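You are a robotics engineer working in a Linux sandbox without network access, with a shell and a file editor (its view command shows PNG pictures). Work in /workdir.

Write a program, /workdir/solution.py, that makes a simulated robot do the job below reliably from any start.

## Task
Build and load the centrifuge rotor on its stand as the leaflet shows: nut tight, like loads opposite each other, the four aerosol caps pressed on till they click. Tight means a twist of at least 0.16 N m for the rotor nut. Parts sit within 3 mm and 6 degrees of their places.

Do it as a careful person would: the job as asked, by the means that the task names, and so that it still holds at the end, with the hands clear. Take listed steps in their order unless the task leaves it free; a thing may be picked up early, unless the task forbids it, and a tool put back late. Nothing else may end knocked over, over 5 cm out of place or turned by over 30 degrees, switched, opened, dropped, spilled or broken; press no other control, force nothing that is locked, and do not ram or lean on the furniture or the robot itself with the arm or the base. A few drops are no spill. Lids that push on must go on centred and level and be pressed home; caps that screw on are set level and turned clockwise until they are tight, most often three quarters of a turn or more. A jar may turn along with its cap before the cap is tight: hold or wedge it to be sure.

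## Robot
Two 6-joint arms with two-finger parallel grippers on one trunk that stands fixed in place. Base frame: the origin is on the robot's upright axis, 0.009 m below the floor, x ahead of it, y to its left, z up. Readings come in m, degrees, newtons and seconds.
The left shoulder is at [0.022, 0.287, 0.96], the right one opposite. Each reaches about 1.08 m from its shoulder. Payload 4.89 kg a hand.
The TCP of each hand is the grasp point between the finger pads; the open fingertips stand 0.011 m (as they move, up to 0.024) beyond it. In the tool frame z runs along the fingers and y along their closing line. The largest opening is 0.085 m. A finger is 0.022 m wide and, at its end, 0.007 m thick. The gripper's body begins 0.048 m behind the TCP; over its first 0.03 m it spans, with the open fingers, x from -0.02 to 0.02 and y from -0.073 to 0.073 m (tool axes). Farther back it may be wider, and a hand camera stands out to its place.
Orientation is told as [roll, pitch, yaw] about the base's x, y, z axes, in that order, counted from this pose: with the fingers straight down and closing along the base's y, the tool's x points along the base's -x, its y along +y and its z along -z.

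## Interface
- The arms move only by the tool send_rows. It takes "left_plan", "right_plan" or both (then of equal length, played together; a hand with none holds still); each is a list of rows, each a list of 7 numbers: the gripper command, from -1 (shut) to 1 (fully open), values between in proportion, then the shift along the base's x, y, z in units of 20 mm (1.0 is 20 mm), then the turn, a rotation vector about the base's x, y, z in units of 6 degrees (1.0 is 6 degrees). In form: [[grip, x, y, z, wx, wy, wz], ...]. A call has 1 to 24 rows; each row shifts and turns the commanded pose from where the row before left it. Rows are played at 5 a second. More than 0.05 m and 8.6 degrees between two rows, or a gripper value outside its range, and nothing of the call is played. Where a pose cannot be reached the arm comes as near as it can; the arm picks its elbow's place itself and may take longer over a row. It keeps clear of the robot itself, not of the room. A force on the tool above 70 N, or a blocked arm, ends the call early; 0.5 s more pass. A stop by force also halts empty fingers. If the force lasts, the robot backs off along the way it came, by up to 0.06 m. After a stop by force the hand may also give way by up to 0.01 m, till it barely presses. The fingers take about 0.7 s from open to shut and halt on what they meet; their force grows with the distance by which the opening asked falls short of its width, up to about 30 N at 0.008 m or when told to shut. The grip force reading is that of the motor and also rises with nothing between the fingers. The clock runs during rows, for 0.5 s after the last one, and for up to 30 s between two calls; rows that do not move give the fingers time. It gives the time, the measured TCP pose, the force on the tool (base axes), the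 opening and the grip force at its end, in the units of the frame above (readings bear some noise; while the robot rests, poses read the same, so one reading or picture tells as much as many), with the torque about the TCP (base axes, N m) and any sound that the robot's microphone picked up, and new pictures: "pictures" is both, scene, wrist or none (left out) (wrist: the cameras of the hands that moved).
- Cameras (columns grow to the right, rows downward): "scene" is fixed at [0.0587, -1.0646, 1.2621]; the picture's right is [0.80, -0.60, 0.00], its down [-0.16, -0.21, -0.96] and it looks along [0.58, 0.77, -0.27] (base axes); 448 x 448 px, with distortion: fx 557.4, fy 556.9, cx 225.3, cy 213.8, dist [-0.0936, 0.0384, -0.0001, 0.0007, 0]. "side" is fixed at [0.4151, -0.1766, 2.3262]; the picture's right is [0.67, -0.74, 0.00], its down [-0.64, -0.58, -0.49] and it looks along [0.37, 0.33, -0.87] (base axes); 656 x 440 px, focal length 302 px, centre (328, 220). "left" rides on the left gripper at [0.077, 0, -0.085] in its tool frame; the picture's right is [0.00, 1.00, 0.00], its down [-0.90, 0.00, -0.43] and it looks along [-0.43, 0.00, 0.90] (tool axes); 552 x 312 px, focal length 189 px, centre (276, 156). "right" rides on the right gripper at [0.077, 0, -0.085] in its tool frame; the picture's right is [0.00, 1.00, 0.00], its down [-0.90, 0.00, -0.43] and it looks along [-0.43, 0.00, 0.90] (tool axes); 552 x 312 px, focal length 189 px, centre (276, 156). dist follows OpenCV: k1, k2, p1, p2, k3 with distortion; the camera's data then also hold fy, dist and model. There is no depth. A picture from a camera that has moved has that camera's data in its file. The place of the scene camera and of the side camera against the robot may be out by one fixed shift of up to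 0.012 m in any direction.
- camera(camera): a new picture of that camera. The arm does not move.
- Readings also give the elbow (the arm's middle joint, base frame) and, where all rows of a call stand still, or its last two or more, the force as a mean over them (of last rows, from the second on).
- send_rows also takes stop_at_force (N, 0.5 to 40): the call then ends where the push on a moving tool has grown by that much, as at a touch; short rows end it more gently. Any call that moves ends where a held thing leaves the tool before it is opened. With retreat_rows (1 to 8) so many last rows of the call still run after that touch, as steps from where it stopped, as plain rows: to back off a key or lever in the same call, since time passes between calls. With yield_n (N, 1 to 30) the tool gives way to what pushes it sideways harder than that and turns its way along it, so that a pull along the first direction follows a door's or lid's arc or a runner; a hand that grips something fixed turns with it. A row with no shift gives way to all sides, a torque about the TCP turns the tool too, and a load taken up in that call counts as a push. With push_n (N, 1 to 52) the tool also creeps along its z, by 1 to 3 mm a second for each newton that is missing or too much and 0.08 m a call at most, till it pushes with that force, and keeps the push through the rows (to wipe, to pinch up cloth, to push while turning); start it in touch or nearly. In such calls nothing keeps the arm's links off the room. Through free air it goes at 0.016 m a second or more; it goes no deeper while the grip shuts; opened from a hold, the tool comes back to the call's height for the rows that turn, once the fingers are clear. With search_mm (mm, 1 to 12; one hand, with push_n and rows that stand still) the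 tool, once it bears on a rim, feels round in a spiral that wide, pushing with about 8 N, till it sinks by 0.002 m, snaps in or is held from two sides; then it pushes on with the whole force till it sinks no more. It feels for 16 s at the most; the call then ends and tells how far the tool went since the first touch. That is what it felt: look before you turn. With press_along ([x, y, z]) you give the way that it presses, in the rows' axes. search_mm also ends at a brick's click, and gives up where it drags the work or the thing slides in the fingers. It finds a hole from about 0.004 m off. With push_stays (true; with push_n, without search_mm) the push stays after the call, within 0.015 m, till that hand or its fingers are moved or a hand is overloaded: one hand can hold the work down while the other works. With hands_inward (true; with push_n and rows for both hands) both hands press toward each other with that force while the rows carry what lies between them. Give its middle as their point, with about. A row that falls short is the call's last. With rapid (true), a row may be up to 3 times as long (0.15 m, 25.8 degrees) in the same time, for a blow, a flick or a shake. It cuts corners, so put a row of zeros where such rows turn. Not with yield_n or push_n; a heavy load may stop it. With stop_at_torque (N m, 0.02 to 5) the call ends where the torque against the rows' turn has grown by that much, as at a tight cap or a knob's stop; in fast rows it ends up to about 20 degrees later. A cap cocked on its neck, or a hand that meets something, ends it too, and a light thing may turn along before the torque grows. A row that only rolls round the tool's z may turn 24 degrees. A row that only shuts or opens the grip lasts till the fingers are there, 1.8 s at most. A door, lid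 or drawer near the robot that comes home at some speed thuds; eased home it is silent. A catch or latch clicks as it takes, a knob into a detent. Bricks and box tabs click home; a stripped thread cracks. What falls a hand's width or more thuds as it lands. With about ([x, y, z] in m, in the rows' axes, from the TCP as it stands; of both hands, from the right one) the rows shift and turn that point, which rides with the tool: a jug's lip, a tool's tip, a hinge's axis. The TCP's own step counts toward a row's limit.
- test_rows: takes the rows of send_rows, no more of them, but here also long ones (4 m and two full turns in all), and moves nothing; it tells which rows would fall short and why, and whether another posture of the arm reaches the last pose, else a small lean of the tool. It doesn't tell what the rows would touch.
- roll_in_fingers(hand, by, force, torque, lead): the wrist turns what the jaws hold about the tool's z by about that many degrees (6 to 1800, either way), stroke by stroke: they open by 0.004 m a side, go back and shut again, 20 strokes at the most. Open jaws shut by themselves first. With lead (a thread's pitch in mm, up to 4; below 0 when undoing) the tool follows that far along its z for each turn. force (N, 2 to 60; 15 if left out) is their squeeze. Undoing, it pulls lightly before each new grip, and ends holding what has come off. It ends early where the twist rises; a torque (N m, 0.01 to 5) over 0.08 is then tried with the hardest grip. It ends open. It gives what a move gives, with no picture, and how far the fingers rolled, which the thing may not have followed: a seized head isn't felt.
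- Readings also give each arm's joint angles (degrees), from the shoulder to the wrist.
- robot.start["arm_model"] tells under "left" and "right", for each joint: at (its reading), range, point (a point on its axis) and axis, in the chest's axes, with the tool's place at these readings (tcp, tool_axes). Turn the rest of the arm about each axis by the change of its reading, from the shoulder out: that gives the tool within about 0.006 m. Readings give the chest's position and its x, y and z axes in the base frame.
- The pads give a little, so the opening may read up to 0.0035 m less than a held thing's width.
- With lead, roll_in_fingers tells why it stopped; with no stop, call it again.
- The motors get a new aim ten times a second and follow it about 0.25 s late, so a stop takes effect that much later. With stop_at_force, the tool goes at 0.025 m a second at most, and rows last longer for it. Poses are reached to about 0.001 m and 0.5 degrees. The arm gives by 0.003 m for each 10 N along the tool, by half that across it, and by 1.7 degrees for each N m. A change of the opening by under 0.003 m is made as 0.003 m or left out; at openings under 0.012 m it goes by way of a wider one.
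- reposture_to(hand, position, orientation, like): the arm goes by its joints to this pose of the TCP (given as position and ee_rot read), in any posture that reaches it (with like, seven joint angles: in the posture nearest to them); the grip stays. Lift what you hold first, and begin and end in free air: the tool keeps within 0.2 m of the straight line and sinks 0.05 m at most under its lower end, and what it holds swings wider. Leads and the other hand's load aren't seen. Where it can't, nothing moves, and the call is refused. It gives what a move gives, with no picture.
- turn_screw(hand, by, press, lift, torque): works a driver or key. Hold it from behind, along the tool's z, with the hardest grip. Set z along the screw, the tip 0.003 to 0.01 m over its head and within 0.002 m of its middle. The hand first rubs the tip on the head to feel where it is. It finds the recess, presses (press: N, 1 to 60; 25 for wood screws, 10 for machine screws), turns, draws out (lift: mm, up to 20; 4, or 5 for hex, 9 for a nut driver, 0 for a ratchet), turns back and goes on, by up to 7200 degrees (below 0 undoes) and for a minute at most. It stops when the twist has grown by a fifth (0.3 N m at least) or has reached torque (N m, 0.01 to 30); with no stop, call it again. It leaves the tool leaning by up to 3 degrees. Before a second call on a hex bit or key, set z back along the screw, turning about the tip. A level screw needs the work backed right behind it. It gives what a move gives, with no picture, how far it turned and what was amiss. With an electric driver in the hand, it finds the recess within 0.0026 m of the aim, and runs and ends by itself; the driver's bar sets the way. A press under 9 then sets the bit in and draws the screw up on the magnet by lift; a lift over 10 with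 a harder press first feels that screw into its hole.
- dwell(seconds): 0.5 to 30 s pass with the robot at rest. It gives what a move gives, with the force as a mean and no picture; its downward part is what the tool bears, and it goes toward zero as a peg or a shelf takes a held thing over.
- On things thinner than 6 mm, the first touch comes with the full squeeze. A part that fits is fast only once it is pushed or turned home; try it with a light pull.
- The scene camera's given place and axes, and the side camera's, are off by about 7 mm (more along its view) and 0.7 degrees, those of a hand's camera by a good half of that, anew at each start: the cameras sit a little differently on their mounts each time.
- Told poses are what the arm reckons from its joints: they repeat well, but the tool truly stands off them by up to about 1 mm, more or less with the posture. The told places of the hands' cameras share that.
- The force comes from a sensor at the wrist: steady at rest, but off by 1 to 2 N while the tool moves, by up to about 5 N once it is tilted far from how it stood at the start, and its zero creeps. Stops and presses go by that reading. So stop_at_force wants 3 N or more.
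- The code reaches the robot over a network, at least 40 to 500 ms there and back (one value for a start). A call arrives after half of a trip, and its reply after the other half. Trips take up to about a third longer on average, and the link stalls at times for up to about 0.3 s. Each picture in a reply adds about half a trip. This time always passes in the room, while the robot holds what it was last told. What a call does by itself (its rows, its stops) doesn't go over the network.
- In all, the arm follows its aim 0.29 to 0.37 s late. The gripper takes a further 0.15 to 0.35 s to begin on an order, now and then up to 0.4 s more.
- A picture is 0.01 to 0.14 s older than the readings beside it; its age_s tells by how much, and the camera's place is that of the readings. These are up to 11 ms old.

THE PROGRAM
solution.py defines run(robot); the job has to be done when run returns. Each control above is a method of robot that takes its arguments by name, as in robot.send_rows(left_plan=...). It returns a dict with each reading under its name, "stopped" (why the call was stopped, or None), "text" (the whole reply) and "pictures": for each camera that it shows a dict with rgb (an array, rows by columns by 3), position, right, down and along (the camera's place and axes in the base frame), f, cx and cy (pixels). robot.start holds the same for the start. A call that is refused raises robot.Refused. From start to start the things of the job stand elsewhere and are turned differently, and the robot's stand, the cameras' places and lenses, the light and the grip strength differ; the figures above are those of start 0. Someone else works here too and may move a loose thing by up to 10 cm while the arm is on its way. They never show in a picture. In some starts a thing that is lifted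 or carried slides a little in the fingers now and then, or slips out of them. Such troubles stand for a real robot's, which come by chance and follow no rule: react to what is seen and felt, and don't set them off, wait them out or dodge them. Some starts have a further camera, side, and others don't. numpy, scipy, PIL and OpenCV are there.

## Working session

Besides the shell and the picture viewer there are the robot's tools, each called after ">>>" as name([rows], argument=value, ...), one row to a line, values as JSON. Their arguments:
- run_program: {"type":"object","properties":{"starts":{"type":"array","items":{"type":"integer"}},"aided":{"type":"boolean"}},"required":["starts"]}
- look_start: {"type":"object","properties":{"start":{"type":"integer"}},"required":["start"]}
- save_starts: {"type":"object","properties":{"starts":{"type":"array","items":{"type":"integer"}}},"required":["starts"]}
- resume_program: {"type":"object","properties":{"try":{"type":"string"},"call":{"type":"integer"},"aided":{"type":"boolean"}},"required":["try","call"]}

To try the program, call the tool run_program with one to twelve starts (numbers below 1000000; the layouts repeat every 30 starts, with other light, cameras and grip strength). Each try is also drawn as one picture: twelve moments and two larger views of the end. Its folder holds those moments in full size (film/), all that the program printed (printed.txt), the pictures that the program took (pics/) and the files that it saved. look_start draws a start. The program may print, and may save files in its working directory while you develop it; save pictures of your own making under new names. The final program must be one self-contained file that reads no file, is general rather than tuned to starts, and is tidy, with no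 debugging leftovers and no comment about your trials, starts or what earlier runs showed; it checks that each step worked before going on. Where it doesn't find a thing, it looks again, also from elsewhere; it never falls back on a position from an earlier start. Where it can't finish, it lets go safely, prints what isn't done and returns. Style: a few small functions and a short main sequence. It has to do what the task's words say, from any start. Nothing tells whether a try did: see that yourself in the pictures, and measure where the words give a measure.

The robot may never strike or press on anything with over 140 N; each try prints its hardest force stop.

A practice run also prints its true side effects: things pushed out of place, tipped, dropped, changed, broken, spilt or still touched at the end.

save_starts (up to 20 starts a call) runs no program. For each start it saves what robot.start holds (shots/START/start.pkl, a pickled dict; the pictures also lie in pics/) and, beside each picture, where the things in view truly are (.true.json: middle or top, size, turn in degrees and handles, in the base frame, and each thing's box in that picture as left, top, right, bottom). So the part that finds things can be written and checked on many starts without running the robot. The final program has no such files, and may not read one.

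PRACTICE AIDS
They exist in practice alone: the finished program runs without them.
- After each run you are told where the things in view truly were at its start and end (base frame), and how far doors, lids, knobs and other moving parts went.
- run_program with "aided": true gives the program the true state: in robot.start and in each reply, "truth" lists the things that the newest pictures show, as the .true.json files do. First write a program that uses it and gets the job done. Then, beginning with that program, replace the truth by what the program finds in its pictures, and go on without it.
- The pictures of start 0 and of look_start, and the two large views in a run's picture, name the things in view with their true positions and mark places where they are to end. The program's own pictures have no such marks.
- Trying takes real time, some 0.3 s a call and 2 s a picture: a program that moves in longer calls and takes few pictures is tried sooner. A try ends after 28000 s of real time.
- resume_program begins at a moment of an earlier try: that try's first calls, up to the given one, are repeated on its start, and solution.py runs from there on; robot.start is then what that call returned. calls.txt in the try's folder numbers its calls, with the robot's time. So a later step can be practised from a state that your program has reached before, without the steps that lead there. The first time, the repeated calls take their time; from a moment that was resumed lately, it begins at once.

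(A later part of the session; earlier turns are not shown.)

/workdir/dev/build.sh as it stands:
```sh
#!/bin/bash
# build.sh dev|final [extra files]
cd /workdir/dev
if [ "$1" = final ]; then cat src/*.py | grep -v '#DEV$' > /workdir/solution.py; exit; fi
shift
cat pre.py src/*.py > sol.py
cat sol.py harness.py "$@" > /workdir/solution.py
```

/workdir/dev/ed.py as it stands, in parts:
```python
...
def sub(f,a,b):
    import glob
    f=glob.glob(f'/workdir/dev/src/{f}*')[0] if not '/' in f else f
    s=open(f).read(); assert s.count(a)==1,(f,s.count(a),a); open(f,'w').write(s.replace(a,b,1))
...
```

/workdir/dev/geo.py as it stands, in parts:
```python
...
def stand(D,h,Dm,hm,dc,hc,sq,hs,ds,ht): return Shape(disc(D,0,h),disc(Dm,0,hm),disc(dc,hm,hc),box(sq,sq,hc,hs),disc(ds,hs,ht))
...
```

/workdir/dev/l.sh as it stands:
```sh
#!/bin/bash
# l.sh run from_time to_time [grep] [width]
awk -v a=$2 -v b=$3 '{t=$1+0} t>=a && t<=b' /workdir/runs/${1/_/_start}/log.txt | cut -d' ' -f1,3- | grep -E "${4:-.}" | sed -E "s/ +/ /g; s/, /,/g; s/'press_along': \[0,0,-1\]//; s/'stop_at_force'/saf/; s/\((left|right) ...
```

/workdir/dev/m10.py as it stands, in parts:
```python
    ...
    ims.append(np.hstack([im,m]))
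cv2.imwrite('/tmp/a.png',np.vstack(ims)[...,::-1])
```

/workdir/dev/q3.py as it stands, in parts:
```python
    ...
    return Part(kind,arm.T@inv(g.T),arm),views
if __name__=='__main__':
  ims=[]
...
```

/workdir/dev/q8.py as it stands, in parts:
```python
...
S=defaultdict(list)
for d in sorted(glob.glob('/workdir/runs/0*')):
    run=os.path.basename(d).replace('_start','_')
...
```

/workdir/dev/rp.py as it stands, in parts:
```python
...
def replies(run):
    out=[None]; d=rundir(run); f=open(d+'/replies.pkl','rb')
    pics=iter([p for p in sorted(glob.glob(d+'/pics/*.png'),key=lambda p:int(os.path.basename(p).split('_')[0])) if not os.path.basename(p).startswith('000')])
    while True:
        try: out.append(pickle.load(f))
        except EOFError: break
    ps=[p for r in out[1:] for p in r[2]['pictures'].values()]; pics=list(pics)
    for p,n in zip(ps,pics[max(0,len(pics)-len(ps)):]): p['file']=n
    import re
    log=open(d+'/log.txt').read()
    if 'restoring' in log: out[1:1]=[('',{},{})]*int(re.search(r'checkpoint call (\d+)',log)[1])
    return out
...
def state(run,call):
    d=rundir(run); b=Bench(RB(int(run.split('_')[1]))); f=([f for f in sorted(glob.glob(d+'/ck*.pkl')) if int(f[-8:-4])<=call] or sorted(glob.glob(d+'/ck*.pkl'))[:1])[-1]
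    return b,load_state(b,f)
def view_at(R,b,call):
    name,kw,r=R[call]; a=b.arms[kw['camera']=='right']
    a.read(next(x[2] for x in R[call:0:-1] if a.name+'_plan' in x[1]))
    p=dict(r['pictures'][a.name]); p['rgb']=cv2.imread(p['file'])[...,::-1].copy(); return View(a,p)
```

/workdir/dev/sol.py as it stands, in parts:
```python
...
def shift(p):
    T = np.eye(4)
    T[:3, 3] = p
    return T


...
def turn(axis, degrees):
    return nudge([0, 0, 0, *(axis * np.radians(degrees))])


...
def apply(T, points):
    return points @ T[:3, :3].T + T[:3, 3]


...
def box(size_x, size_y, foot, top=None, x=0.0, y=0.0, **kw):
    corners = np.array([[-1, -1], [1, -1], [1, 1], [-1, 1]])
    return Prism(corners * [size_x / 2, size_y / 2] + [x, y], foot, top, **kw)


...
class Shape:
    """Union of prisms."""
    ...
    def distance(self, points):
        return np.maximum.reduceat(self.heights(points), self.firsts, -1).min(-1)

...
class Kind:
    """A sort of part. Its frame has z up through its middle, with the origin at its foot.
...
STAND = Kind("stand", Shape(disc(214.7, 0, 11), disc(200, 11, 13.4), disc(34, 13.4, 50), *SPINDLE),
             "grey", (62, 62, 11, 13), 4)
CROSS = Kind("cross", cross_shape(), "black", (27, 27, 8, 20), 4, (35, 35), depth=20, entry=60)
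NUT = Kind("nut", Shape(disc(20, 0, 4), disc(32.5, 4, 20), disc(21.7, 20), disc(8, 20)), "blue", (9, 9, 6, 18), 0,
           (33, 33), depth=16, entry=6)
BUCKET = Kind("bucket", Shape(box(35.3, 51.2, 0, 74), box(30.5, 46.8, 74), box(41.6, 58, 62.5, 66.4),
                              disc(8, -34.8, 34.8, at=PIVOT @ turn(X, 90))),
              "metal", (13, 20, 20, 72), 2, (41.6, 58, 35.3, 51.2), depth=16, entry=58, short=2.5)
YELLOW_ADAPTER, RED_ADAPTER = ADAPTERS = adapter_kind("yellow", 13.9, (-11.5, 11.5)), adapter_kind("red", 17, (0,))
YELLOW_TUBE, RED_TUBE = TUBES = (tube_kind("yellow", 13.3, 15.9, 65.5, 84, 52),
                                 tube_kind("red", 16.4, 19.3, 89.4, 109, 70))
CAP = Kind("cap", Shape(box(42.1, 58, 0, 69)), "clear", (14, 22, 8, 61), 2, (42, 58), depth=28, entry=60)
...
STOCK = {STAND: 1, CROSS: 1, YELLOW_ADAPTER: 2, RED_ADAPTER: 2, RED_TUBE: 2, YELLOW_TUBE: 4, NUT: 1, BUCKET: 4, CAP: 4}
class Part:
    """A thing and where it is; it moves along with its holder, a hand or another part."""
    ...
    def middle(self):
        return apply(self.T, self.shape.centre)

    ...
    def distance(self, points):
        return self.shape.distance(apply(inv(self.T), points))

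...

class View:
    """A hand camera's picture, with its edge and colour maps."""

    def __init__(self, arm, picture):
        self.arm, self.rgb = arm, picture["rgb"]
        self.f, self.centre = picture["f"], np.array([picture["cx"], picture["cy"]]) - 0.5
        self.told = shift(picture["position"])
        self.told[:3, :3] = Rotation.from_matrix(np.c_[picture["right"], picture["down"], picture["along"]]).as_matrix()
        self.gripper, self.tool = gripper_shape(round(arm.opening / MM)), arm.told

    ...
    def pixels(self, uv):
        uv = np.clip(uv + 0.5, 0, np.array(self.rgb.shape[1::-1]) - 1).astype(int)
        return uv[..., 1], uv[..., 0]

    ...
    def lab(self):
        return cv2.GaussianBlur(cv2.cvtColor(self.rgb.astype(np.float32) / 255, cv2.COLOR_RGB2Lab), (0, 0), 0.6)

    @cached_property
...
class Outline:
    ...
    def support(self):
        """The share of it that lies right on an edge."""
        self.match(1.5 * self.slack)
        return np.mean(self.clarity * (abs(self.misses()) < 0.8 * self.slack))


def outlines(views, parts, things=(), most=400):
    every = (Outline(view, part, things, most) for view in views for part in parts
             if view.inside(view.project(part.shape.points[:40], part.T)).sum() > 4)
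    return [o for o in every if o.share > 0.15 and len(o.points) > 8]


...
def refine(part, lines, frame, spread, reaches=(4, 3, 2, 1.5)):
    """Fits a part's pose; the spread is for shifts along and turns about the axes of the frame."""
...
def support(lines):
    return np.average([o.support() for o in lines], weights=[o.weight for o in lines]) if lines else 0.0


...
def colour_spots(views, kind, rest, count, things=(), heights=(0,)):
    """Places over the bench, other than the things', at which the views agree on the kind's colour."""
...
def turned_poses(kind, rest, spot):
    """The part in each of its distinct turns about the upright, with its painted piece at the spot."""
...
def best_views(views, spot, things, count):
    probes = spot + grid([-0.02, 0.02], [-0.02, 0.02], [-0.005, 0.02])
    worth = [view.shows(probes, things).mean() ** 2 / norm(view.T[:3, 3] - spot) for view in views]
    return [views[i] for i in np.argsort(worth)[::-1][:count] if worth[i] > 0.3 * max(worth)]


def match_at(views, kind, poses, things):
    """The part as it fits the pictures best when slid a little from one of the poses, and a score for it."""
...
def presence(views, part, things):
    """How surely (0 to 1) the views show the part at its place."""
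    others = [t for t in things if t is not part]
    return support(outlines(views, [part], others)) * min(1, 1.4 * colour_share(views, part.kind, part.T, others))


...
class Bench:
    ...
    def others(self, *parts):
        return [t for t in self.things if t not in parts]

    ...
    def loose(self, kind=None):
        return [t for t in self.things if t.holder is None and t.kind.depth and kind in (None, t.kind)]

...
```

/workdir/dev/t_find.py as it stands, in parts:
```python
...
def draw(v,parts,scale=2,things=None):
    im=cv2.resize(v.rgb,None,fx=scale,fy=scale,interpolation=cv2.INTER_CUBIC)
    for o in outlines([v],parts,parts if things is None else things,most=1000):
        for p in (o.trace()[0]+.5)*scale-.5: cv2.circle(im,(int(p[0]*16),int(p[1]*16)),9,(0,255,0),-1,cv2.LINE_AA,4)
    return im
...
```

```bash
cd /workdir/dev && grep -h calibrated /workdir/runs/0{16,18,21,23}*/log.txt | awk '{print $4}' | sort | tr '\n' ' '; echo; cat > q9.py <<'E'
from rp import *
for run in sys.argv[1:]:
    R=replies(run); b,_=state(run,0)
    views=[view_at(R,b,c) for c in [c for c in range(1,60) if R[c][0]=='camera'][:14]]
    print(run,[R[c][2]['pictures'][R[c][1]['camera']].get('age_s') for c in range(1,60) if R[c][0]=='camera'][:14])
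    for p in b.things:
        if p.kind in (BUCKET,STAND,RED_TUBE,YELLOW_ADAPTER):
            out=[]
            for v in best_views(views,p.middle,b.others(p),4):
                q=Part(p.kind,p.T); s0=presence([v],q,b.others(p))
                refine(q,outlines([v],[q],b.others(p)),shift(q.middle),(0.002,0.002,0.001,0,0,0.03))
                out.append('v%d %.2f>%.2f %s'%(views.index(v),s0,presence([v],q,b.others(p)),((q.middle-p.middle)*1000).round().astype(int).tolist()))
            print(' ',p.kind.name,p.middle[:2].round(2),*out)
E
python3 q9.py 021_80 018_74 023_93; ./l.sh 021_80 0 100 calib 200;  ./l.sh 018_74 0 100 calib 200
```

```text
0.723 0.755 0.782 0.784 0.786 0.79 0.793 0.798 0.802 0.803 0.803 0.814 0.815 0.815 0.822 0.827 0.829 0.832 0.833 0.833 0.833 0.836 0.839 0.841 0.841 0.843 0.845 0.852 0.855 0.858 0.862 0.862 0.863 0.863 0.865 0.866 0.872 0.872 0.874 0.874 0.875 0.876 0.878 0.881 0.889 0.89 0.892 0.906 
021_80 [0.04, 0.046, 0.031, 0.051, 0.037, 0.032, 0.019, 0.016, 0.042, 0.024, 0.034, 0.029, 0.039, 0.048]
  stand [ 0.89 -0.09] v12 0.60>0.60 [0, 0, 0] v11 0.77>0.78 [0, 0, 0] v13 0.69>0.69 [0, 0, 0] v5 0.52>0.52 [0, 0, 0]
  yellow adapter [0.97 0.09] v1 0.92>0.93 [0, 0, 0] v5 0.84>0.85 [0, 0, 0] v4 0.78>0.77 [0, 0, 0] v6 0.69>0.73 [0, 0, 0]
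  yellow adapter [1.05 0.41] v3 0.77>0.79 [0, 0, 0] v2 0.78>0.77 [0, 0, 0] v5 0.69>0.85 [0, 1, 0] v6 0.61>0.86 [0, 1, 1]
  red tube [ 0.75 -0.41] v7 0.78>0.77 [0, 0, 0] v8 0.67>0.63 [0, 0, 0] v6 0.00>0.00 [0, 0, 0] v13 0.00>0.00 [0, -1, 0]
  red tube [ 0.74 -0.29] v11 0.61>0.70 [0, 0, 0] v8 0.76>0.78 [0, 0, 0] v7 0.75>0.77 [0, 0, 0] v13 0.77>0.77 [0, 0, 0]
  bucket [0.78 0.07] v6 0.43>0.46 [0, 0, 0] v4 0.50>0.48 [1, 1, 0] v13 0.59>0.52 [0, 0, 0] v12 0.61>0.62 [0, 0, 0]
  bucket [0.8  0.28] v3 0.52>0.57 [0, 0, 0] v4 0.55>0.53 [0, 0, 0] v1 0.50>0.47 [0, 0, 0] v0 0.48>0.46 [-1, 0, 0]
  bucket [0.9 0.3] v3 0.49>0.46 [0, 0, 0] v2 0.50>0.50 [0, 0, 0] v5 0.54>0.55 [1, 1, 0] v1 0.47>0.46 [0, 0, 0]
  bucket [0.83 0.2 ] v1 0.43>0.43 [0, 0, 0] v4 0.47>0.46 [0, -1, 0] v3 0.49>0.49 [0, 0, 0] v2 0.43>0.45 [0, 0, 0]
018_74 [0.018, 0.021, 0.031, 0.028, 0.05, 0.044, 0.036, 0.047, 0.033, 0.036, 0.046, 0.038, 0.032, 0.04]
  stand [ 0.91 -0.04] v12 0.40>0.79 [-2, 1, 0] v5 0.56>0.67 [-2, 0, 0] v13 0.55>0.75 [-2, 0, 0] v6 0.57>0.67 [-2, 0, 0]
  yellow adapter [0.84 0.17] v1 0.82>0.84 [0, 0, 0] v4 0.80>0.78 [0, 0, 0] v3 0.75>0.75 [0, 0, 0] v6 0.83>0.83 [0, 0, 0]
  yellow adapter [1.01 0.14] v4 0.73>0.87 [1, 0, 0] v5 0.80>0.83 [0, 0, 0] v1 0.87>0.86 [0, 0, 0] v3 0.71>0.77 [0, 0, 0]
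  red tube [ 0.74 -0.3 ] v11 0.72>0.73 [0, 0, 0] v8 0.84>0.83 [0, 0, 0] v7 0.70>0.65 [0, 1, 0] v13 0.69>0.72 [0, 0, 0]
  red tube [ 0.74 -0.41] v7 0.79>0.78 [0, 0, 0] v13 0.41>0.31 [1, 1, 0] v8 0.56>0.58 [0, 0, 0] v6 0.00>0.00 [2, 0, 0]
  bucket [0.93 0.15] v1 0.55>0.59 [0, 1, 0] v4 0.62>0.65 [0, 0, 0] v5 0.63>0.62 [0, 0, 0] v3 0.61>0.61 [0, 0, 0]
  bucket [0.67 0.27] v1 0.63>0.57 [-1, 0, 0] v4 0.62>0.71 [1, 0, 0] v0 0.52>0.59 [0, 1, 0] v6 0.65>0.65 [0, -1, 0]
  bucket [0.92 0.29] v3 0.64>0.65 [0, 0, 0] v2 0.56>0.55 [0, 0, 0] v5 0.63>0.61 [0, 0, 0] v1 0.56>0.59 [-1, -1, 0]
  bucket [1.07 0.28] v3 0.60>0.60 [0, 0, 0] v2 0.55>0.53 [0, 0, 0] v5 0.56>0.56 [0, 0, 0] v1 0.52>0.56 [-1, 0, 0]
023_93 [0.032, 0.022, 0.026, 0.018, 0.029, 0.032, 0.025, 0.015, 0.03, 0.031, 0.027, 0.041, 0.034, 0.031]
  stand [0.88 0.21] v4 0.86>0.86 [0, 0, 0] v1 0.86>0.89 [0, 0, 0] v5 0.85>0.87 [0, 0, 0] v3 0.82>0.82 [0, 0, 0]
  yellow adapter [1.05 0.14] v4 0.94>0.95 [0, 0, 0] v5 0.99>0.99 [0, 0, 0] v1 0.99>0.99 [0, 0, 0] v3 0.95>0.95 [1, 0, 0]
  yellow adapter [0.89 0.38] v2 0.95>0.96 [0, 0, 0] v0 0.93>0.94 [0, 0, 0] v1 0.97>0.98 [0, 0, 0] v6 0.86>0.88 [0, 0, 0]
  red tube [ 0.79 -0.19] v8 0.80>0.81 [0, 0, 0] v11 0.80>0.77 [1, 0, 0] v10 0.79>0.77 [0, 0, 0] v13 0.72>0.74 [0, 0, 0]
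  red tube [ 0.78 -0.08] v13 0.74>0.72 [-1, 0, 0] v11 0.78>0.86 [1, 0, 0] v5 0.82>0.82 [0, 0, 0] v10 0.64>0.63 [0, -1, 0]
  bucket [0.68 0.27] v1 0.84>0.82 [0, 0, 0] v4 0.77>0.78 [0, 0, 0] v0 0.85>0.85 [0, 0, 0] v6 0.82>0.83 [0, 0, 0]
  bucket [0.84 0.55] v2 0.86>0.86 [0, 0, 0] v1 0.81>0.81 [0, 0, 0] v0 0.74>0.73 [0, 0, 0]
  bucket [1.12 0.32] v3 0.45>0.46 [0, 0, 0] v2 0.51>0.53 [0, -1, 0] v5 0.42>0.47 [-1, 2, 0] v1 0.39>0.44 [-1, 2, 0]
  bucket [0.66 0.56] v0 0.79>0.79 [0, 0, 0] v10 0.64>0.64 [0, 0, 0]
48s calibrated 0.723 [-0.4 1.1 3.6] [ 0.1 -0. 744.6] [-0.9 -1.9 -0.4] [ -0. 0. 744.4] []
53s calibrated 0.755 [0. 0.2 3.4] [ 0.7 -0.8 736.3] [ 0.6 -3.2 -6.5] [ -0.7 0.8 736.6] []
```

```bash
cd /workdir/dev && cat > q7.py <<'E'
from rp import *
ims=[]
for run,idx in (('021_80',(0,4)),):
    R=replies(run); b,_=state(run,0)
    views=[view_at(R,b,c) for c in [c for c in range(1,60) if R[c][0]=='camera'][:14]]
    for i in idx: ims.append(np.hstack([draw(views[i],[]),draw(views[i],b.loose(BUCKET))]))
cv2.imwrite('/tmp/a.png',np.vstack(ims)[...,::-1])
E
python3 q7.py; ./l.sh 021_80 0 2000 "pick|seated" 100 | awk '{print $3,$4,$5,$NF}' | tr '\n' ';'
```

```text
pick cross [-0.1 0.661;pick cross [0.1 0.574;seated cross 0.713 0.713;pick nut [0.1 0.763;seated nut 0.631 0.631;pick bucket [-0.4 0.612;seated bucket 0.651 0.651;pick bucket [ 0.59;seated bucket 0.578 0.578;pick bucket [ 0.67;seated bucket 0.517 0.517;pick bucket [ 0.671;seated bucket 0.618 0.618;pick yellow adapter 0.9;seated yellow adapter 0.803;pick yellow adapter 0.921;pick yellow adapter 0.894;seated yellow adapter 0.926;pick red adapter 0.897;seated red adapter 0.756;pick red adapter 0.931;seated red adapter 0.618;pick red tube 0.628;seated red tube 0.788;pick yellow tube 0.71;pick yellow tube 0.641;seated yellow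 tube 0.842;pick yellow tube 0.807;seated yellow tube 0.334;pick yellow tube 0.783;seated yellow tube 0.679;pick yellow tube 0.613;seated yellow tube 0.486;pick red tube 0.859;seated red tube 0.544;pick cap [-0.3 0.569;seated cap 0.746 0.746;pick cap [ 0.492;seated cap 0.452 0.452;pick cap [ 0.641;pick cap [-1.3 0.561;seated cap 0.628 0.628;pick cap [ 0.466;seated cap 0.476 0.476;
```

View /tmp/a.png

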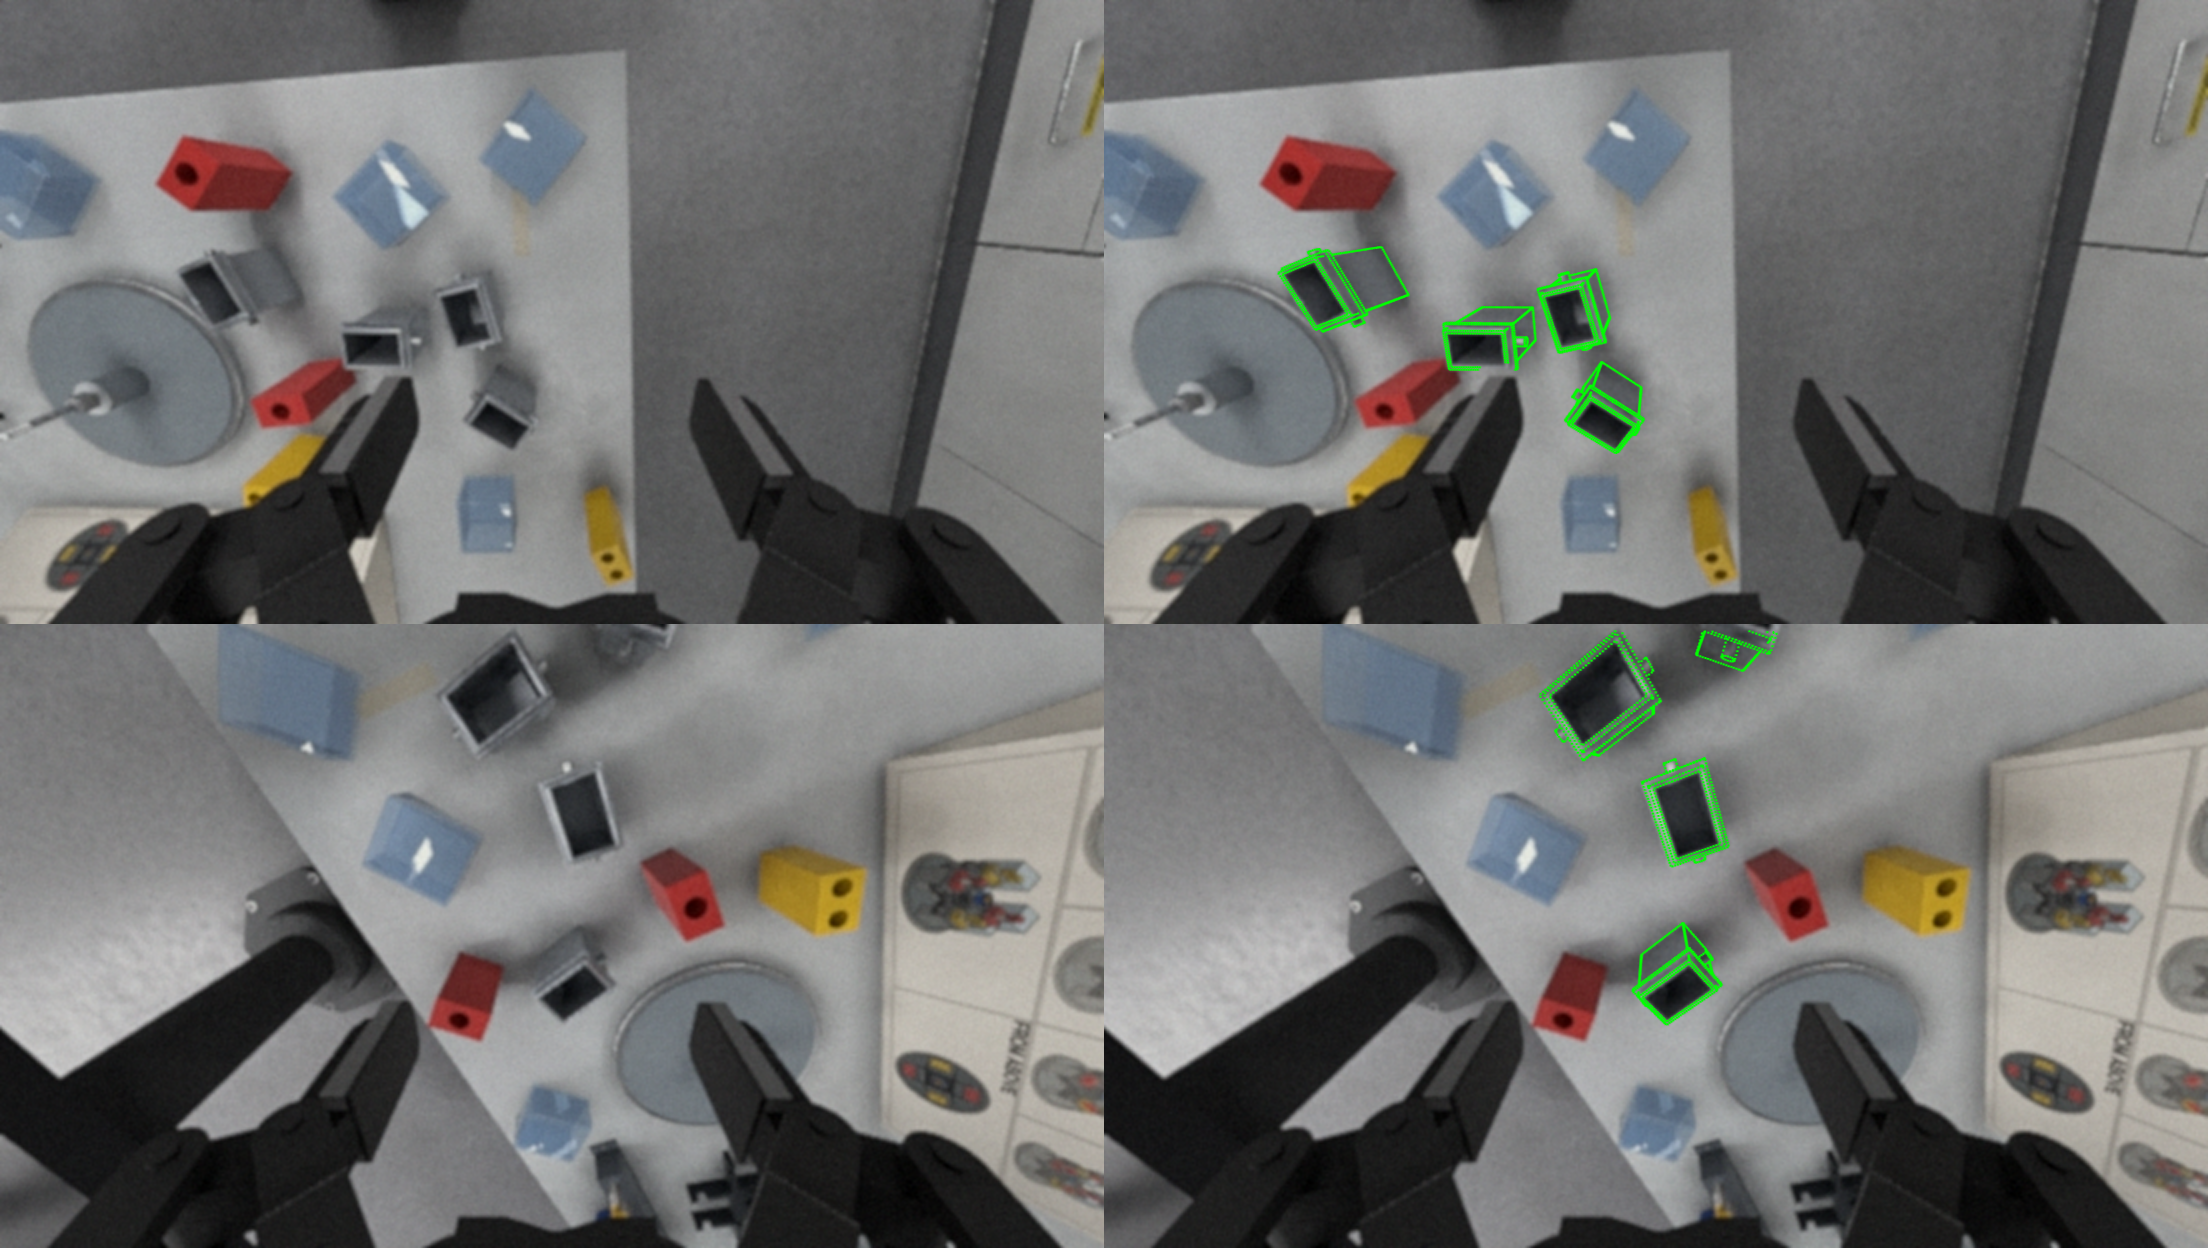

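```bash
cd /workdir/dev && cat > q10.py <<'E'
from rp import *
def blur_of(rgb):
    g=rgb[...,1].astype(np.float32)
    def steep(im): return np.hypot(cv2.Sobel(im,-1,1,0),cv2.Sobel(im,-1,0,1))
    a,b=steep(g),steep(cv2.GaussianBlur(g,(0,0),2))
    ridge=b>np.percentile(b,99)
    return np.median(cv2.dilate(a,np.ones((3,3)))[ridge]/b[ridge])
def noise_of(rgb):
    g=rgb[...,1].astype(np.float32); return np.median(abs(g-cv2.blur(g,(3,3))))*1.5
if __name__=='__main__':
  out=[]
  for d in sorted(glob.glob('/workdir/runs/0*')):
    run=os.path.basename(d).replace('_start','_')
    if int(run[:3]) not in (16,18,21,23): continue
    R=replies(run); b,_=state(run,0)
    views=[view_at(R,b,c) for c in [c for c in range(1,60) if R[c][0]=='camera'][:7]]
    bl=[blur_of(v.rgb) for v in views]
    sup=lambda kinds:support([o for o in outlines(views,[t for t in b.things if t.kind in kinds],b.things) if o.weight>5])
    out.append((np.mean(bl),np.std(bl),np.mean([np.percentile(v.lab[...,0],90) for v in views]),np.mean([noise_of(v.rgb) for v in views]),sup([BUCKET]),sup([CAP]),sup(ADAPTERS),sup([STAND]),run))
  for o in sorted(out): print('steep %.2f±%.2f L %.0f noise %.1f bucket %.2f cap %.2f adapter %.2f stand %.2f %s'%o)
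E
python3 q10.py
```

```text
steep 2.13±0.03 L 65 noise 1.6 bucket 0.48 cap 0.57 adapter 0.78 stand 0.58 021_80
steep 2.32±0.04 L 72 noise 1.8 bucket 0.60 cap 0.68 adapter 0.79 stand 0.56 018_74
steep 2.32±0.01 L 83 noise 1.0 bucket 0.61 cap 0.70 adapter 0.83 stand 0.68 016_58
steep 2.38±0.03 L 67 noise 1.7 bucket 0.61 cap 0.66 adapter 0.82 stand 0.64 021_73
steep 2.50±0.02 L 78 noise 2.4 bucket 0.67 cap 0.68 adapter 0.82 stand 0.73 016_57
steep 2.53±0.06 L 73 noise 2.3 bucket 0.64 cap 0.67 adapter 0.83 stand 0.71 021_77
steep 2.60±0.02 L 78 noise 1.9 bucket 0.72 cap 0.73 adapter 0.86 stand 0.78 016_47
steep 2.66±0.01 L 77 noise 1.5 bucket 0.69 cap 0.74 adapter 0.88 stand 0.72 021_76
steep 2.67±0.03 L 74 noise 1.9 bucket 0.73 cap 0.75 adapter 0.92 stand 0.76 021_85
steep 2.74±0.02 L 72 noise 1.7 bucket 0.69 cap 0.67 adapter 0.88 stand 0.74 021_81
steep 2.75±0.03 L 85 noise 1.1 bucket 0.73 cap 0.75 adapter 0.92 stand 0.79 021_72
steep 2.78±0.02 L 84 noise 2.1 bucket 0.70 cap 0.74 adapter 0.91 stand 0.76 018_70
steep 2.79±0.03 L 85 noise 1.5 bucket 0.71 cap 0.76 adapter 0.89 stand 0.78 023_88
steep 2.83±0.04 L 86 noise 1.5 bucket 0.72 cap 0.76 adapter 0.90 stand 0.81 018_64
steep 2.84±0.01 L 85 noise 1.0 bucket 0.72 cap 0.69 adapter 0.90 stand 0.78 021_79
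steep 2.85±0.03 L 83 noise 1.3 bucket 0.75 cap 0.80 adapter 0.89 stand 0.75 016_53
steep 2.86±0.03 L 76 noise 1.0 bucket 0.75 cap 0.74 adapter 0.92 stand 0.77 023_90
steep 2.86±0.04 L 68 noise 1.3 bucket 0.70 cap 0.74 adapter 0.90 stand 0.77 018_68
steep 2.87±0.03 L 76 noise 1.1 bucket 0.72 cap 0.76 adapter 0.91 stand 0.79 023_97
steep 2.90±0.03 L 73 noise 1.5 bucket 0.72 cap 0.76 adapter 0.92 stand 0.75 021_82
steep 2.91±0.04 L 91 noise 1.6 bucket 0.78 cap 0.79 adapter 0.94 stand 0.77 018_60
steep 2.95±0.03 L 78 noise 1.0 bucket 0.77 cap 0.79 adapter 0.92 stand 0.83 018_62
steep 2.98±0.04 L 73 noise 1.2 bucket 0.76 cap 0.81 adapter 0.91 stand 0.75 021_83
steep 3.00±0.03 L 91 noise 1.3 bucket 0.79 cap 0.80 adapter 0.94 stand 0.78 016_56
steep 3.00±0.01 L 82 noise 2.0 bucket 0.74 cap 0.81 adapter 0.93 stand 0.82 023_91
steep 3.01±0.03 L 79 noise 1.8 bucket 0.71 cap 0.76 adapter 0.87 stand 0.83 016_66
steep 3.02±0.03 L 68 noise 1.4 bucket 0.76 cap 0.78 adapter 0.94 stand 0.81 016_55
steep 3.06±0.01 L 79 noise 1.4 bucket 0.76 cap 0.83 adapter 0.89 stand 0.82 018_71
steep 3.09±0.02 L 71 noise 1.6 bucket 0.75 cap 0.83 adapter 0.93 stand 0.82 018_61
steep 3.11±0.03 L 67 noise 2.3 bucket 0.73 cap 0.72 adapter 0.91 stand 0.80 021_78
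steep 3.12±0.02 L 89 noise 1.8 bucket 0.77 cap 0.81 adapter 0.96 stand 0.82 021_84
steep 3.13±0.02 L 74 noise 1.7 bucket 0.76 cap 0.78 adapter 0.94 stand 0.81 018_65
steep 3.15±0.02 L 88 noise 2.1 bucket 0.77 cap 0.78 adapter 0.94 stand 0.71 023_95
steep 3.15±0.02 L 84 noise 1.6 bucket 0.80 cap 0.81 adapter 0.94 stand 0.83 018_75
steep 3.17±0.03 L 77 noise 1.3 bucket 0.76 cap 0.80 adapter 0.92 stand 0.83 016_51
steep 3.19±0.05 L 79 noise 2.0 bucket 0.78 cap 0.79 adapter 0.93 stand 0.83 023_87
steep 3.19±0.04 L 99 noise 2.6 bucket 0.81 cap 0.83 adapter 0.95 stand 0.88 023_92
steep 3.30±0.04 L 66 noise 2.2 bucket 0.76 cap 0.83 adapter 0.95 stand 0.81 016_52
steep 3.33±0.04 L 66 noise 1.7 bucket 0.80 cap 0.80 adapter 0.93 stand 0.84 016_54
steep 3.38±0.04 L 83 noise 1.9 bucket 0.78 cap 0.82 adapter 0.95 stand 0.85 016_50
steep 3.38±0.03 L 74 noise 1.9 bucket 0.76 cap 0.77 adapter 0.93 stand 0.82 016_48
steep 3.40±0.03 L 73 noise 1.1 bucket 0.80 cap 0.82 adapter 0.94 stand 0.83 023_86
steep 3.42±0.02 L 59 noise 2.6 bucket 0.72 cap 0.77 adapter 0.88 stand 0.85 023_96
steep 3.47±0.03 L 82 noise 1.5 bucket 0.79 cap 0.85 adapter 0.95 stand 0.86 023_93
steep 3.51±0.04 L 88 noise 1.5 bucket 0.78 cap 0.84 adapter 0.93 stand 0.85 018_67
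steep 3.53±0.06 L 60 noise 2.0 bucket 0.78 cap 0.77 adapter 0.94 stand 0.83 023_89
steep 3.54±0.03 L 75 noise 2.4 bucket 0.78 cap 0.81 adapter 0.93 stand 0.86 018_69
steep 3.59±0.03 L 75 noise 1.8 bucket 0.77 cap 0.79 adapter 0.92 stand 0.85 023_94
```

```bash
cd /workdir/dev && cat > q11.py <<'E'
from q10 import *
def make(k,s,pre):
    def lab(v):
        im=cv2.cvtColor(v.rgb.astype(np.float32)/255,cv2.COLOR_RGB2Lab)
        a=cv2.GaussianBlur(im,(0,0),pre)
        w=np.array([k,k*CH,k*CH],np.float32)
        return a+w*(a-cv2.GaussianBlur(a,(0,0),s))
    return lab
for run in sys.argv[1:]:
    R=replies(run); b,_=state(run,0)
    views=[view_at(R,b,c) for c in [c for c in range(1,60) if R[c][0]=='camera'][:7]]
    rng=np.random.default_rng(0)
    false=[Part(BUCKET,shift([rng.uniform(.65,1.0),b.stand.middle[1]+rng.uniform(-.1,.4),0])@turn(Z,rng.uniform(0,180))) for _ in range(30)]
    leaf=[Part(BUCKET,shift([b.stand.middle[0]+rng.uniform(.2,.3),b.stand.middle[1]+rng.uniform(-.15,.15),0])@turn(Z,rng.uniform(0,180))) for _ in range(30)]
    for CH,k,s,pre in ((0,0,1,.6),(0,1,1,.6),(0,2,1,.6),(0,3,1,.6),(1,2,1,.6),(0,2,1,.8),(0,4,1,.8),(0,6,1,.9),(0,2,1.5,.8)):
        for v in views: v.lab=make(k,s,pre)(v)
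        sup=lambda parts,w=5:support([o for o in outlines(views,parts,b.things) if o.weight>w])
        K=lambda *kinds:sup([t for t in b.things if t.kind in kinds])
        f=sorted(sup([p]) for p in false); f=[x for x in f if x>0]; l=sorted(sup([p],2) for p in leaf)
        print(run,(CH,k,s,pre),'steep %.2f'%np.mean([blur_of(v.lab[...,[0,0]]) for v in views]),'bucket %.2f cap %.2f adapter %.2f stand %.2f | empty %.2f med %.2f leaflet %.2f'%(K(BUCKET),K(CAP),K(*ADAPTERS),K(STAND),np.mean(f[:3]),np.median(f),np.mean(l[-4:])))
        if run in('023_93','023_96'): break
E
python3 q11.py 023_93 023_96 021_80 021_73 016_57
```

```text
023_93 (0, 0, 1, 0.6) steep 2.81 bucket 0.79 cap 0.85 adapter 0.95 stand 0.86 | empty 0.05 med 0.12 leaflet 0.35
023_96 (0, 0, 1, 0.6) steep 2.76 bucket 0.72 cap 0.77 adapter 0.88 stand 0.85 | empty 0.14 med 0.17 leaflet 0.40
021_80 (0, 0, 1, 0.6) steep 1.98 bucket 0.48 cap 0.57 adapter 0.78 stand 0.58 | empty 0.08 med 0.12 leaflet 0.23
021_80 (0, 1, 1, 0.6) steep 2.22 bucket 0.55 cap 0.62 adapter 0.80 stand 0.65 | empty 0.11 med 0.16 leaflet 0.28
021_80 (0, 2, 1, 0.6) steep 2.42 bucket 0.60 cap 0.66 adapter 0.82 stand 0.70 | empty 0.16 med 0.21 leaflet 0.34
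021_80 (0, 3, 1, 0.6) steep 2.60 bucket 0.64 cap 0.68 adapter 0.83 stand 0.72 | empty 0.20 med 0.26 leaflet 0.38
021_80 (1, 2, 1, 0.6) steep 2.42 bucket 0.61 cap 0.68 adapter 0.81 stand 0.70 | empty 0.23 med 0.27 leaflet 0.37
021_80 (0, 2, 1, 0.8) steep 2.24 bucket 0.55 cap 0.61 adapter 0.81 stand 0.64 | empty 0.09 med 0.14 leaflet 0.28
021_80 (0, 4, 1, 0.8) steep 2.53 bucket 0.61 cap 0.65 adapter 0.83 stand 0.69 | empty 0.15 med 0.19 leaflet 0.34
021_80 (0, 6, 1, 0.9) steep 2.62 bucket 0.62 cap 0.67 adapter 0.84 stand 0.69 | empty 0.16 med 0.21 leaflet 0.36
021_80 (0, 2, 1.5, 0.8) steep 2.38 bucket 0.57 cap 0.63 adapter 0.82 stand 0.66 | empty 0.11 med 0.16 leaflet 0.31
021_73 (0, 0, 1, 0.6) steep 2.15 bucket 0.61 cap 0.66 adapter 0.82 stand 0.64 | empty 0.08 med 0.12 leaflet 0.22
021_73 (0, 1, 1, 0.6) steep 2.47 bucket 0.69 cap 0.71 adapter 0.85 stand 0.72 | empty 0.12 med 0.16 leaflet 0.29
021_73 (0, 2, 1, 0.6) steep 2.73 bucket 0.74 cap 0.74 adapter 0.86 stand 0.77 | empty 0.16 med 0.21 leaflet 0.34
021_73 (0, 3, 1, 0.6) steep 2.96 bucket 0.77 cap 0.77 adapter 0.87 stand 0.79 | empty 0.21 med 0.25 leaflet 0.39
021_73 (1, 2, 1, 0.6) steep 2.73 bucket 0.75 cap 0.76 adapter 0.86 stand 0.77 | empty 0.24 med 0.27 leaflet 0.38
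021_73 (0, 2, 1, 0.8) steep 2.47 bucket 0.68 cap 0.69 adapter 0.85 stand 0.69 | empty 0.10 med 0.14 leaflet 0.28
021_73 (0, 4, 1, 0.8) steep 2.82 bucket 0.73 cap 0.74 adapter 0.86 stand 0.75 | empty 0.15 med 0.19 leaflet 0.35
021_73 (0, 6, 1, 0.9) steep 2.91 bucket 0.74 cap 0.74 adapter 0.87 stand 0.75 | empty 0.16 med 0.20 leaflet 0.36
021_73 (0, 2, 1.5, 0.8) steep 2.61 bucket 0.70 cap 0.71 adapter 0.86 stand 0.71 | empty 0.12 med 0.16 leaflet 0.31
016_57 (0, 0, 1, 0.6) steep 2.23 bucket 0.67 cap 0.68 adapter 0.82 stand 0.73 | empty 0.12 med 0.16 leaflet 0.28
016_57 (0, 1, 1, 0.6) steep 2.59 bucket 0.74 cap 0.74 adapter 0.84 stand 0.79 | empty 0.17 med 0.22 leaflet 0.35
016_57 (0, 2, 1, 0.6) steep 2.90 bucket 0.77 cap 0.76 adapter 0.86 stand 0.83 | empty 0.24 med 0.28 leaflet 0.41
016_57 (0, 3, 1, 0.6) steep 3.17 bucket 0.79 cap 0.78 adapter 0.87 stand 0.85 | empty 0.30 med 0.33 leaflet 0.45
016_57 (1, 2, 1, 0.6) steep 2.90 bucket 0.78 cap 0.78 adapter 0.86 stand 0.84 | empty 0.33 med 0.36 leaflet 0.45
016_57 (0, 2, 1, 0.8) steep 2.58 bucket 0.72 cap 0.70 adapter 0.84 stand 0.78 | empty 0.14 med 0.18 leaflet 0.33
016_57 (0, 4, 1, 0.8) steep 2.98 bucket 0.76 cap 0.74 adapter 0.86 stand 0.81 | empty 0.22 med 0.25 leaflet 0.40
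016_57 (0, 6, 1, 0.9) steep 3.06 bucket 0.75 cap 0.73 adapter 0.86 stand 0.81 | empty 0.23 med 0.26 leaflet 0.41
016_57 (0, 2, 1.5, 0.8) steep 2.73 bucket 0.73 cap 0.71 adapter 0.85 stand 0.79 | empty 0.17 med 0.20 leaflet 0.36
```

```bash
cd /workdir/dev && cp -r src src_v5 && cat ed.py && python3 - <<'E'
from ed import *
sub('3_','''class View:
    """A hand''','''def sharpness(image):
    """How much steeper its strongest edges are than after a blur of two pixels."""
    fine, coarse = (cv2.magnitude(cv2.Sobel(i, -1, 1, 0), cv2.Sobel(i, -1, 0, 1)) + 1e-6
                    for i in (image, cv2.GaussianBlur(image, (0, 0), 2)))
    return np.median((cv2.dilate(fine, np.ones((3, 3))) / coarse)[coarse >= np.percentile(coarse, 99)])


class View:
    """A hand''')
sub('3_','''        return cv2.GaussianBlur(cv2.cvtColor(self.rgb.astype(np.float32) / 255, cv2.COLOR_RGB2Lab), (0, 0), 0.6)
''','''        """The picture in Lab colours, sharpened if it is soft."""
        lab = cv2.GaussianBlur(cv2.cvtColor(self.rgb.astype(np.float32) / 255, cv2.COLOR_RGB2Lab), (0, 0), 0.6)
        light = lab[..., 0].copy()
        lab[..., 0] += np.clip(4 * (2.45 - sharpness(light)), 0, 2.5) * (light - cv2.GaussianBlur(light, (0, 0), 1))
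        return lab
''')
E
./build.sh dev; cat > q12.py <<'E'
from rp import *
sol.note=lambda *a:None
SLAB=Part(Kind("rack", Shape(box(800, 1400, 0, 40,x=850)), "grey", (0, 0, 0, 0), 2),np.eye(4))
for run in sys.argv[1:]:
    R=replies(run); b,_=state(run,0)
    views=[view_at(R,b,c) for c in [c for c in range(1,60) if R[c][0]=='camera'][:14]]
    out=[run]; ks=list(STOCK)
    for kind,extra in ((RED_TUBE,[]),(RED_TUBE,[SLAB]),(YELLOW_TUBE,[]),(YELLOW_TUBE,[SLAB]),(NUT,[]),(BUCKET,[]),(CAP,[]),(CROSS,[])):
        th=[t for t in b.things if t.kind in ks[:ks.index(kind)]]; real=[t for t in b.things if t.kind is kind]
        good={id(t):0 for t in real}; bad=0
        for spot in colour_spots(views,kind,kind.upright,20 if kind is BUCKET else 10,th):
            s,p=match_at(views,kind,turned_poses(kind,kind.upright,spot),th+extra)
            t=min(real,key=lambda t:norm(t.middle-p.middle)); d=norm(t.middle-p.middle)
            if d<0.004: good[id(t)]=max(good[id(t)],s)
            elif all(np.mean(t.distance(apply(p.T,kind.paint))<0)<.2 for t in th+real): bad=max(bad,s)
        out.append('%s%s %.2f/%.2f'%(kind.name[:6],'+'*len(extra),min(good.values()),bad))
    print(*out,sep=' | ',flush=True)
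E
(timeout 560 python3 -u q12.py 023_88 016_56 021_85 021_80 023_93 023_94 021_73 018_69 > o1 &  timeout 560 python3 -u q12.py 018_61 021_81 023_96 023_89 018_67 023_86 016_48 016_50 > o2; wait); cat o1 o2
```

```text
import re
def sub(f,a,b):
    import glob
    f=glob.glob(f'/workdir/dev/src/{f}*')[0] if not '/' in f else f
    s=open(f).read(); assert s.count(a)==1,(f,s.count(a),a); open(f,'w').write(s.replace(a,b,1))
def put(name,code):
    """replace a top-level def/class (with decorators) wherever it is"""
    import glob
    for f in glob.glob('/workdir/dev/src/*.py'):
        s=open(f).read()
        m=re.search(r'^(@.*\n)*(def|class) %s\b.*\n(?:(?:[ ].*)?\n)*'%name,s,re.M)
        if m:
            code=code.strip('\n')
            open(f,'w').write(s[:m.start()]+(code+'\n\n\n' if code else '')+s[m.end():]); return
    raise KeyError(name)
023_88 | red tu 0.59/0.07 | red tu+ 0.74/0.07 | yellow 0.60/0.11 | yellow+ 0.76/0.14 | nut 0.88/0.00 | bucket 0.69/0.42 | cap 0.00/0.00 | cross 0.68/0.13
016_56 | red tu 0.54/0.09 | red tu+ 0.64/0.17 | yellow 0.58/0.01 | yellow+ 0.76/0.14 | nut 0.77/0.00 | bucket 0.75/0.46 | cap 0.00/0.00 | cross 0.72/0.26
021_85 | red tu 0.46/0.00 | red tu+ 0.62/0.00 | yellow 0.69/0.00 | yellow+ 0.88/0.00 | nut 0.88/0.00 | bucket 0.67/0.36 | cap 0.00/0.00 | cross 0.75/0.18
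021_80 | red tu 0.62/0.00 | red tu+ 0.76/0.00 | yellow 0.63/0.00 | yellow+ 0.80/0.00 | nut 0.85/0.00 | bucket 0.61/0.46 | cap 0.00/0.00 | cross 0.69/0.38
023_93 | red tu 0.62/0.16 | red tu+ 0.76/0.17 | yellow 0.65/0.15 | yellow+ 0.76/0.01 | nut 0.90/0.00 | bucket 0.45/0.38 | cap 0.00/0.06 | cross 0.76/0.29
023_94 | red tu 0.69/0.00 | red tu+ 0.83/0.00 | yellow 0.69/0.28 | yellow+ 0.89/0.43 | nut 0.92/0.00 | bucket 0.73/0.41 | cap 0.00/0.06 | cross 0.79/0.29
021_73 | red tu 0.62/0.06 | red tu+ 0.77/0.05 | yellow 0.63/0.14 | yellow+ 0.84/0.12 | nut 0.85/0.00 | bucket 0.64/0.38 | cap 0.00/0.00 | cross 0.75/0.15
018_69 | red tu 0.68/0.01 | red tu+ 0.81/0.02 | yellow 0.71/0.09 | yellow+ 0.88/0.01 | nut 0.93/0.00 | bucket 0.00/0.42 | cap 0.00/0.28 | cross 0.81/0.29
018_61 | red tu 0.54/0.19 | red tu+ 0.68/0.21 | yellow 0.59/0.39 | yellow+ 0.71/0.46 | nut 0.75/0.00 | bucket 0.72/0.39 | cap 0.00/0.00 | cross 0.71/0.19
021_81 | red tu 0.53/0.00 | red tu+ 0.65/0.01 | yellow 0.57/0.03 | yellow+ 0.66/0.00 | nut 0.77/0.00 | bucket 0.64/0.40 | cap 0.00/0.06 | cross 0.68/0.15
023_96 | red tu 0.62/0.10 | red tu+ 0.72/0.13 | yellow 0.67/0.00 | yellow+ 0.84/0.00 | nut 0.90/0.00 | bucket 0.74/0.42 | cap 0.00/0.00 | cross 0.70/0.15
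023_89 | red tu 0.61/0.00 | red tu+ 0.76/0.00 | yellow 0.56/0.00 | yellow+ 0.72/0.00 | nut 0.81/0.00 | bucket 0.65/0.41 | cap 0.00/0.00 | cross 0.71/0.32
018_67 | red tu 0.57/0.08 | red tu+ 0.70/0.11 | yellow 0.65/0.08 | yellow+ 0.85/0.08 | nut 0.92/0.00 | bucket 0.72/0.47 | cap 0.00/0.00 | cross 0.75/0.13
023_86 | red tu 0.58/0.08 | red tu+ 0.75/0.12 | yellow 0.62/0.18 | yellow+ 0.83/0.20 | nut 0.90/0.00 | bucket 0.75/0.40 | cap 0.00/0.00 | cross 0.76/0.14
016_48 | red tu 0.54/0.11 | red tu+ 0.69/0.12 | yellow 0.58/0.19 | yellow+ 0.72/0.27 | nut 0.91/0.00 | bucket 0.74/0.40 | cap 0.00/0.06 | cross 0.70/0.14
016_50 | red tu 0.62/0.00 | red tu+ 0.75/0.00 | yellow 0.63/0.00 | yellow+ 0.84/0.00 | nut 0.91/0.00 | bucket 0.75/0.35 | cap 0.00/0.00 | cross 0.75/0.12
```

```bash
cd /workdir/runs && grep -H " found " 0{16,17,18,19,20,21,22,23}*/log.txt | sed 's/_start/_/; s/\/log.txt:/ /; s/cpu[0-9]* found//' | awk '{ if ($4=="adapter"||$4=="tube") print $3"_"$4,$5,$6,$1,$2; else print $3,$4,$5,$1,$2}' | sort | column -c 200; grep -H "tumbled bucket" 0{16,17,18,19,20,21,22,23}*/log.txt | cut -c1-150 | head -20; grep -H calibrated 0*/log.txt | grep -v '\[\]' | cut -c1-200
```

```text
011_start33/log.txt:51s cpu8 calibrated 0.857 [1.4 6.1 7.5] [ -0.2  -0.1 742.5] [-0.5 -2.2  3.3] [  0.2   0.1 742.5] ['bucket']
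012_start63/log.txt:46s cpu9 calibrated 0.834 [ 2.4 -1.   7.1] [  0.    0.  748.8] [ 2.2 -0.5  5.1] [ -0.  -0. 749.] ['bucket']bash: column: command not found
```

```bash
cd /workdir/runs && grep -H " found " 0{11,12,13,14,15,16,17,18,19,20,21,22,23}*/log.txt | sed 's/_start/_/; s/\/log.txt:/ /; s/cpu[0-9]* found//' | awk '{ if ($4=="adapter"||$4=="tube") print $3"_"$4,$5,$6,$1,$2; else print $3,$4,$5,$1,$2}' | sort | tr '\n' ';'
```

```text
bucket 0.636 1 019_67 1045s;bucket 0.706 1 023_97 472s;bucket 0.717 1 018_70 415s;bucket 0.74 1 019_67 1073s;bucket 0.748 1 018_71 426s;bucket 0.791 1 015_42 469s;cap 0.602 0.933 018_71 846s;cap 0.693 1 021_80 958s;cap 0.709 1 021_73 753s;cap 0.724 1 015_42 1057s;cap 0.735 0.705 016_55 983s;cap 0.753 1 017_66 1154s;cap 0.771 1 023_96 1292s;cap 0.778 0.651 018_70 415s;cap 0.785 1 023_94 971s;cap 0.792 1 023_96 750s;cap 0.794 1 018_71 878s;cap 0.871 1 023_86 957s;cap 0.878 1 023_92 1023s;cross 0.594 0.955 018_67 191s;cross 0.621 1 021_80 92s;cross 0.676 1 018_71 110s;cross 0.723 1 023_95 108s;cross 0.752 1 023_95 130s;cross 0.758 1 018_75 180s;cross 0.759 1 019_67 729s;cross 0.771 0.958 019_67 238s;nut 0.843 1 016_47 177s;nut 0.88 1 023_90 111s;nut 0.883 1 023_90 138s;nut 0.912 1 016_52 168s;red_adapter 0.807 1 023_96 642s;red_adapter 0.843 1 016_52 636s;red_adapter 0.927 0.604 016_52 600s;red_adapter 0.942 1 023_92 619s;yellow_adapter 0.964 1 023_86 501s;yellow_tube 0.649 0.925 023_95 713s;yellow_tube 0.695 1 016_48 650s;yellow_tube 0.719 1 022_85 812s;yellow_tube 0.778 1 022_85 838s;yellow_tube 0.791 1 022_85 786s;yellow_tube 0.932 1 021_84 616s;
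```

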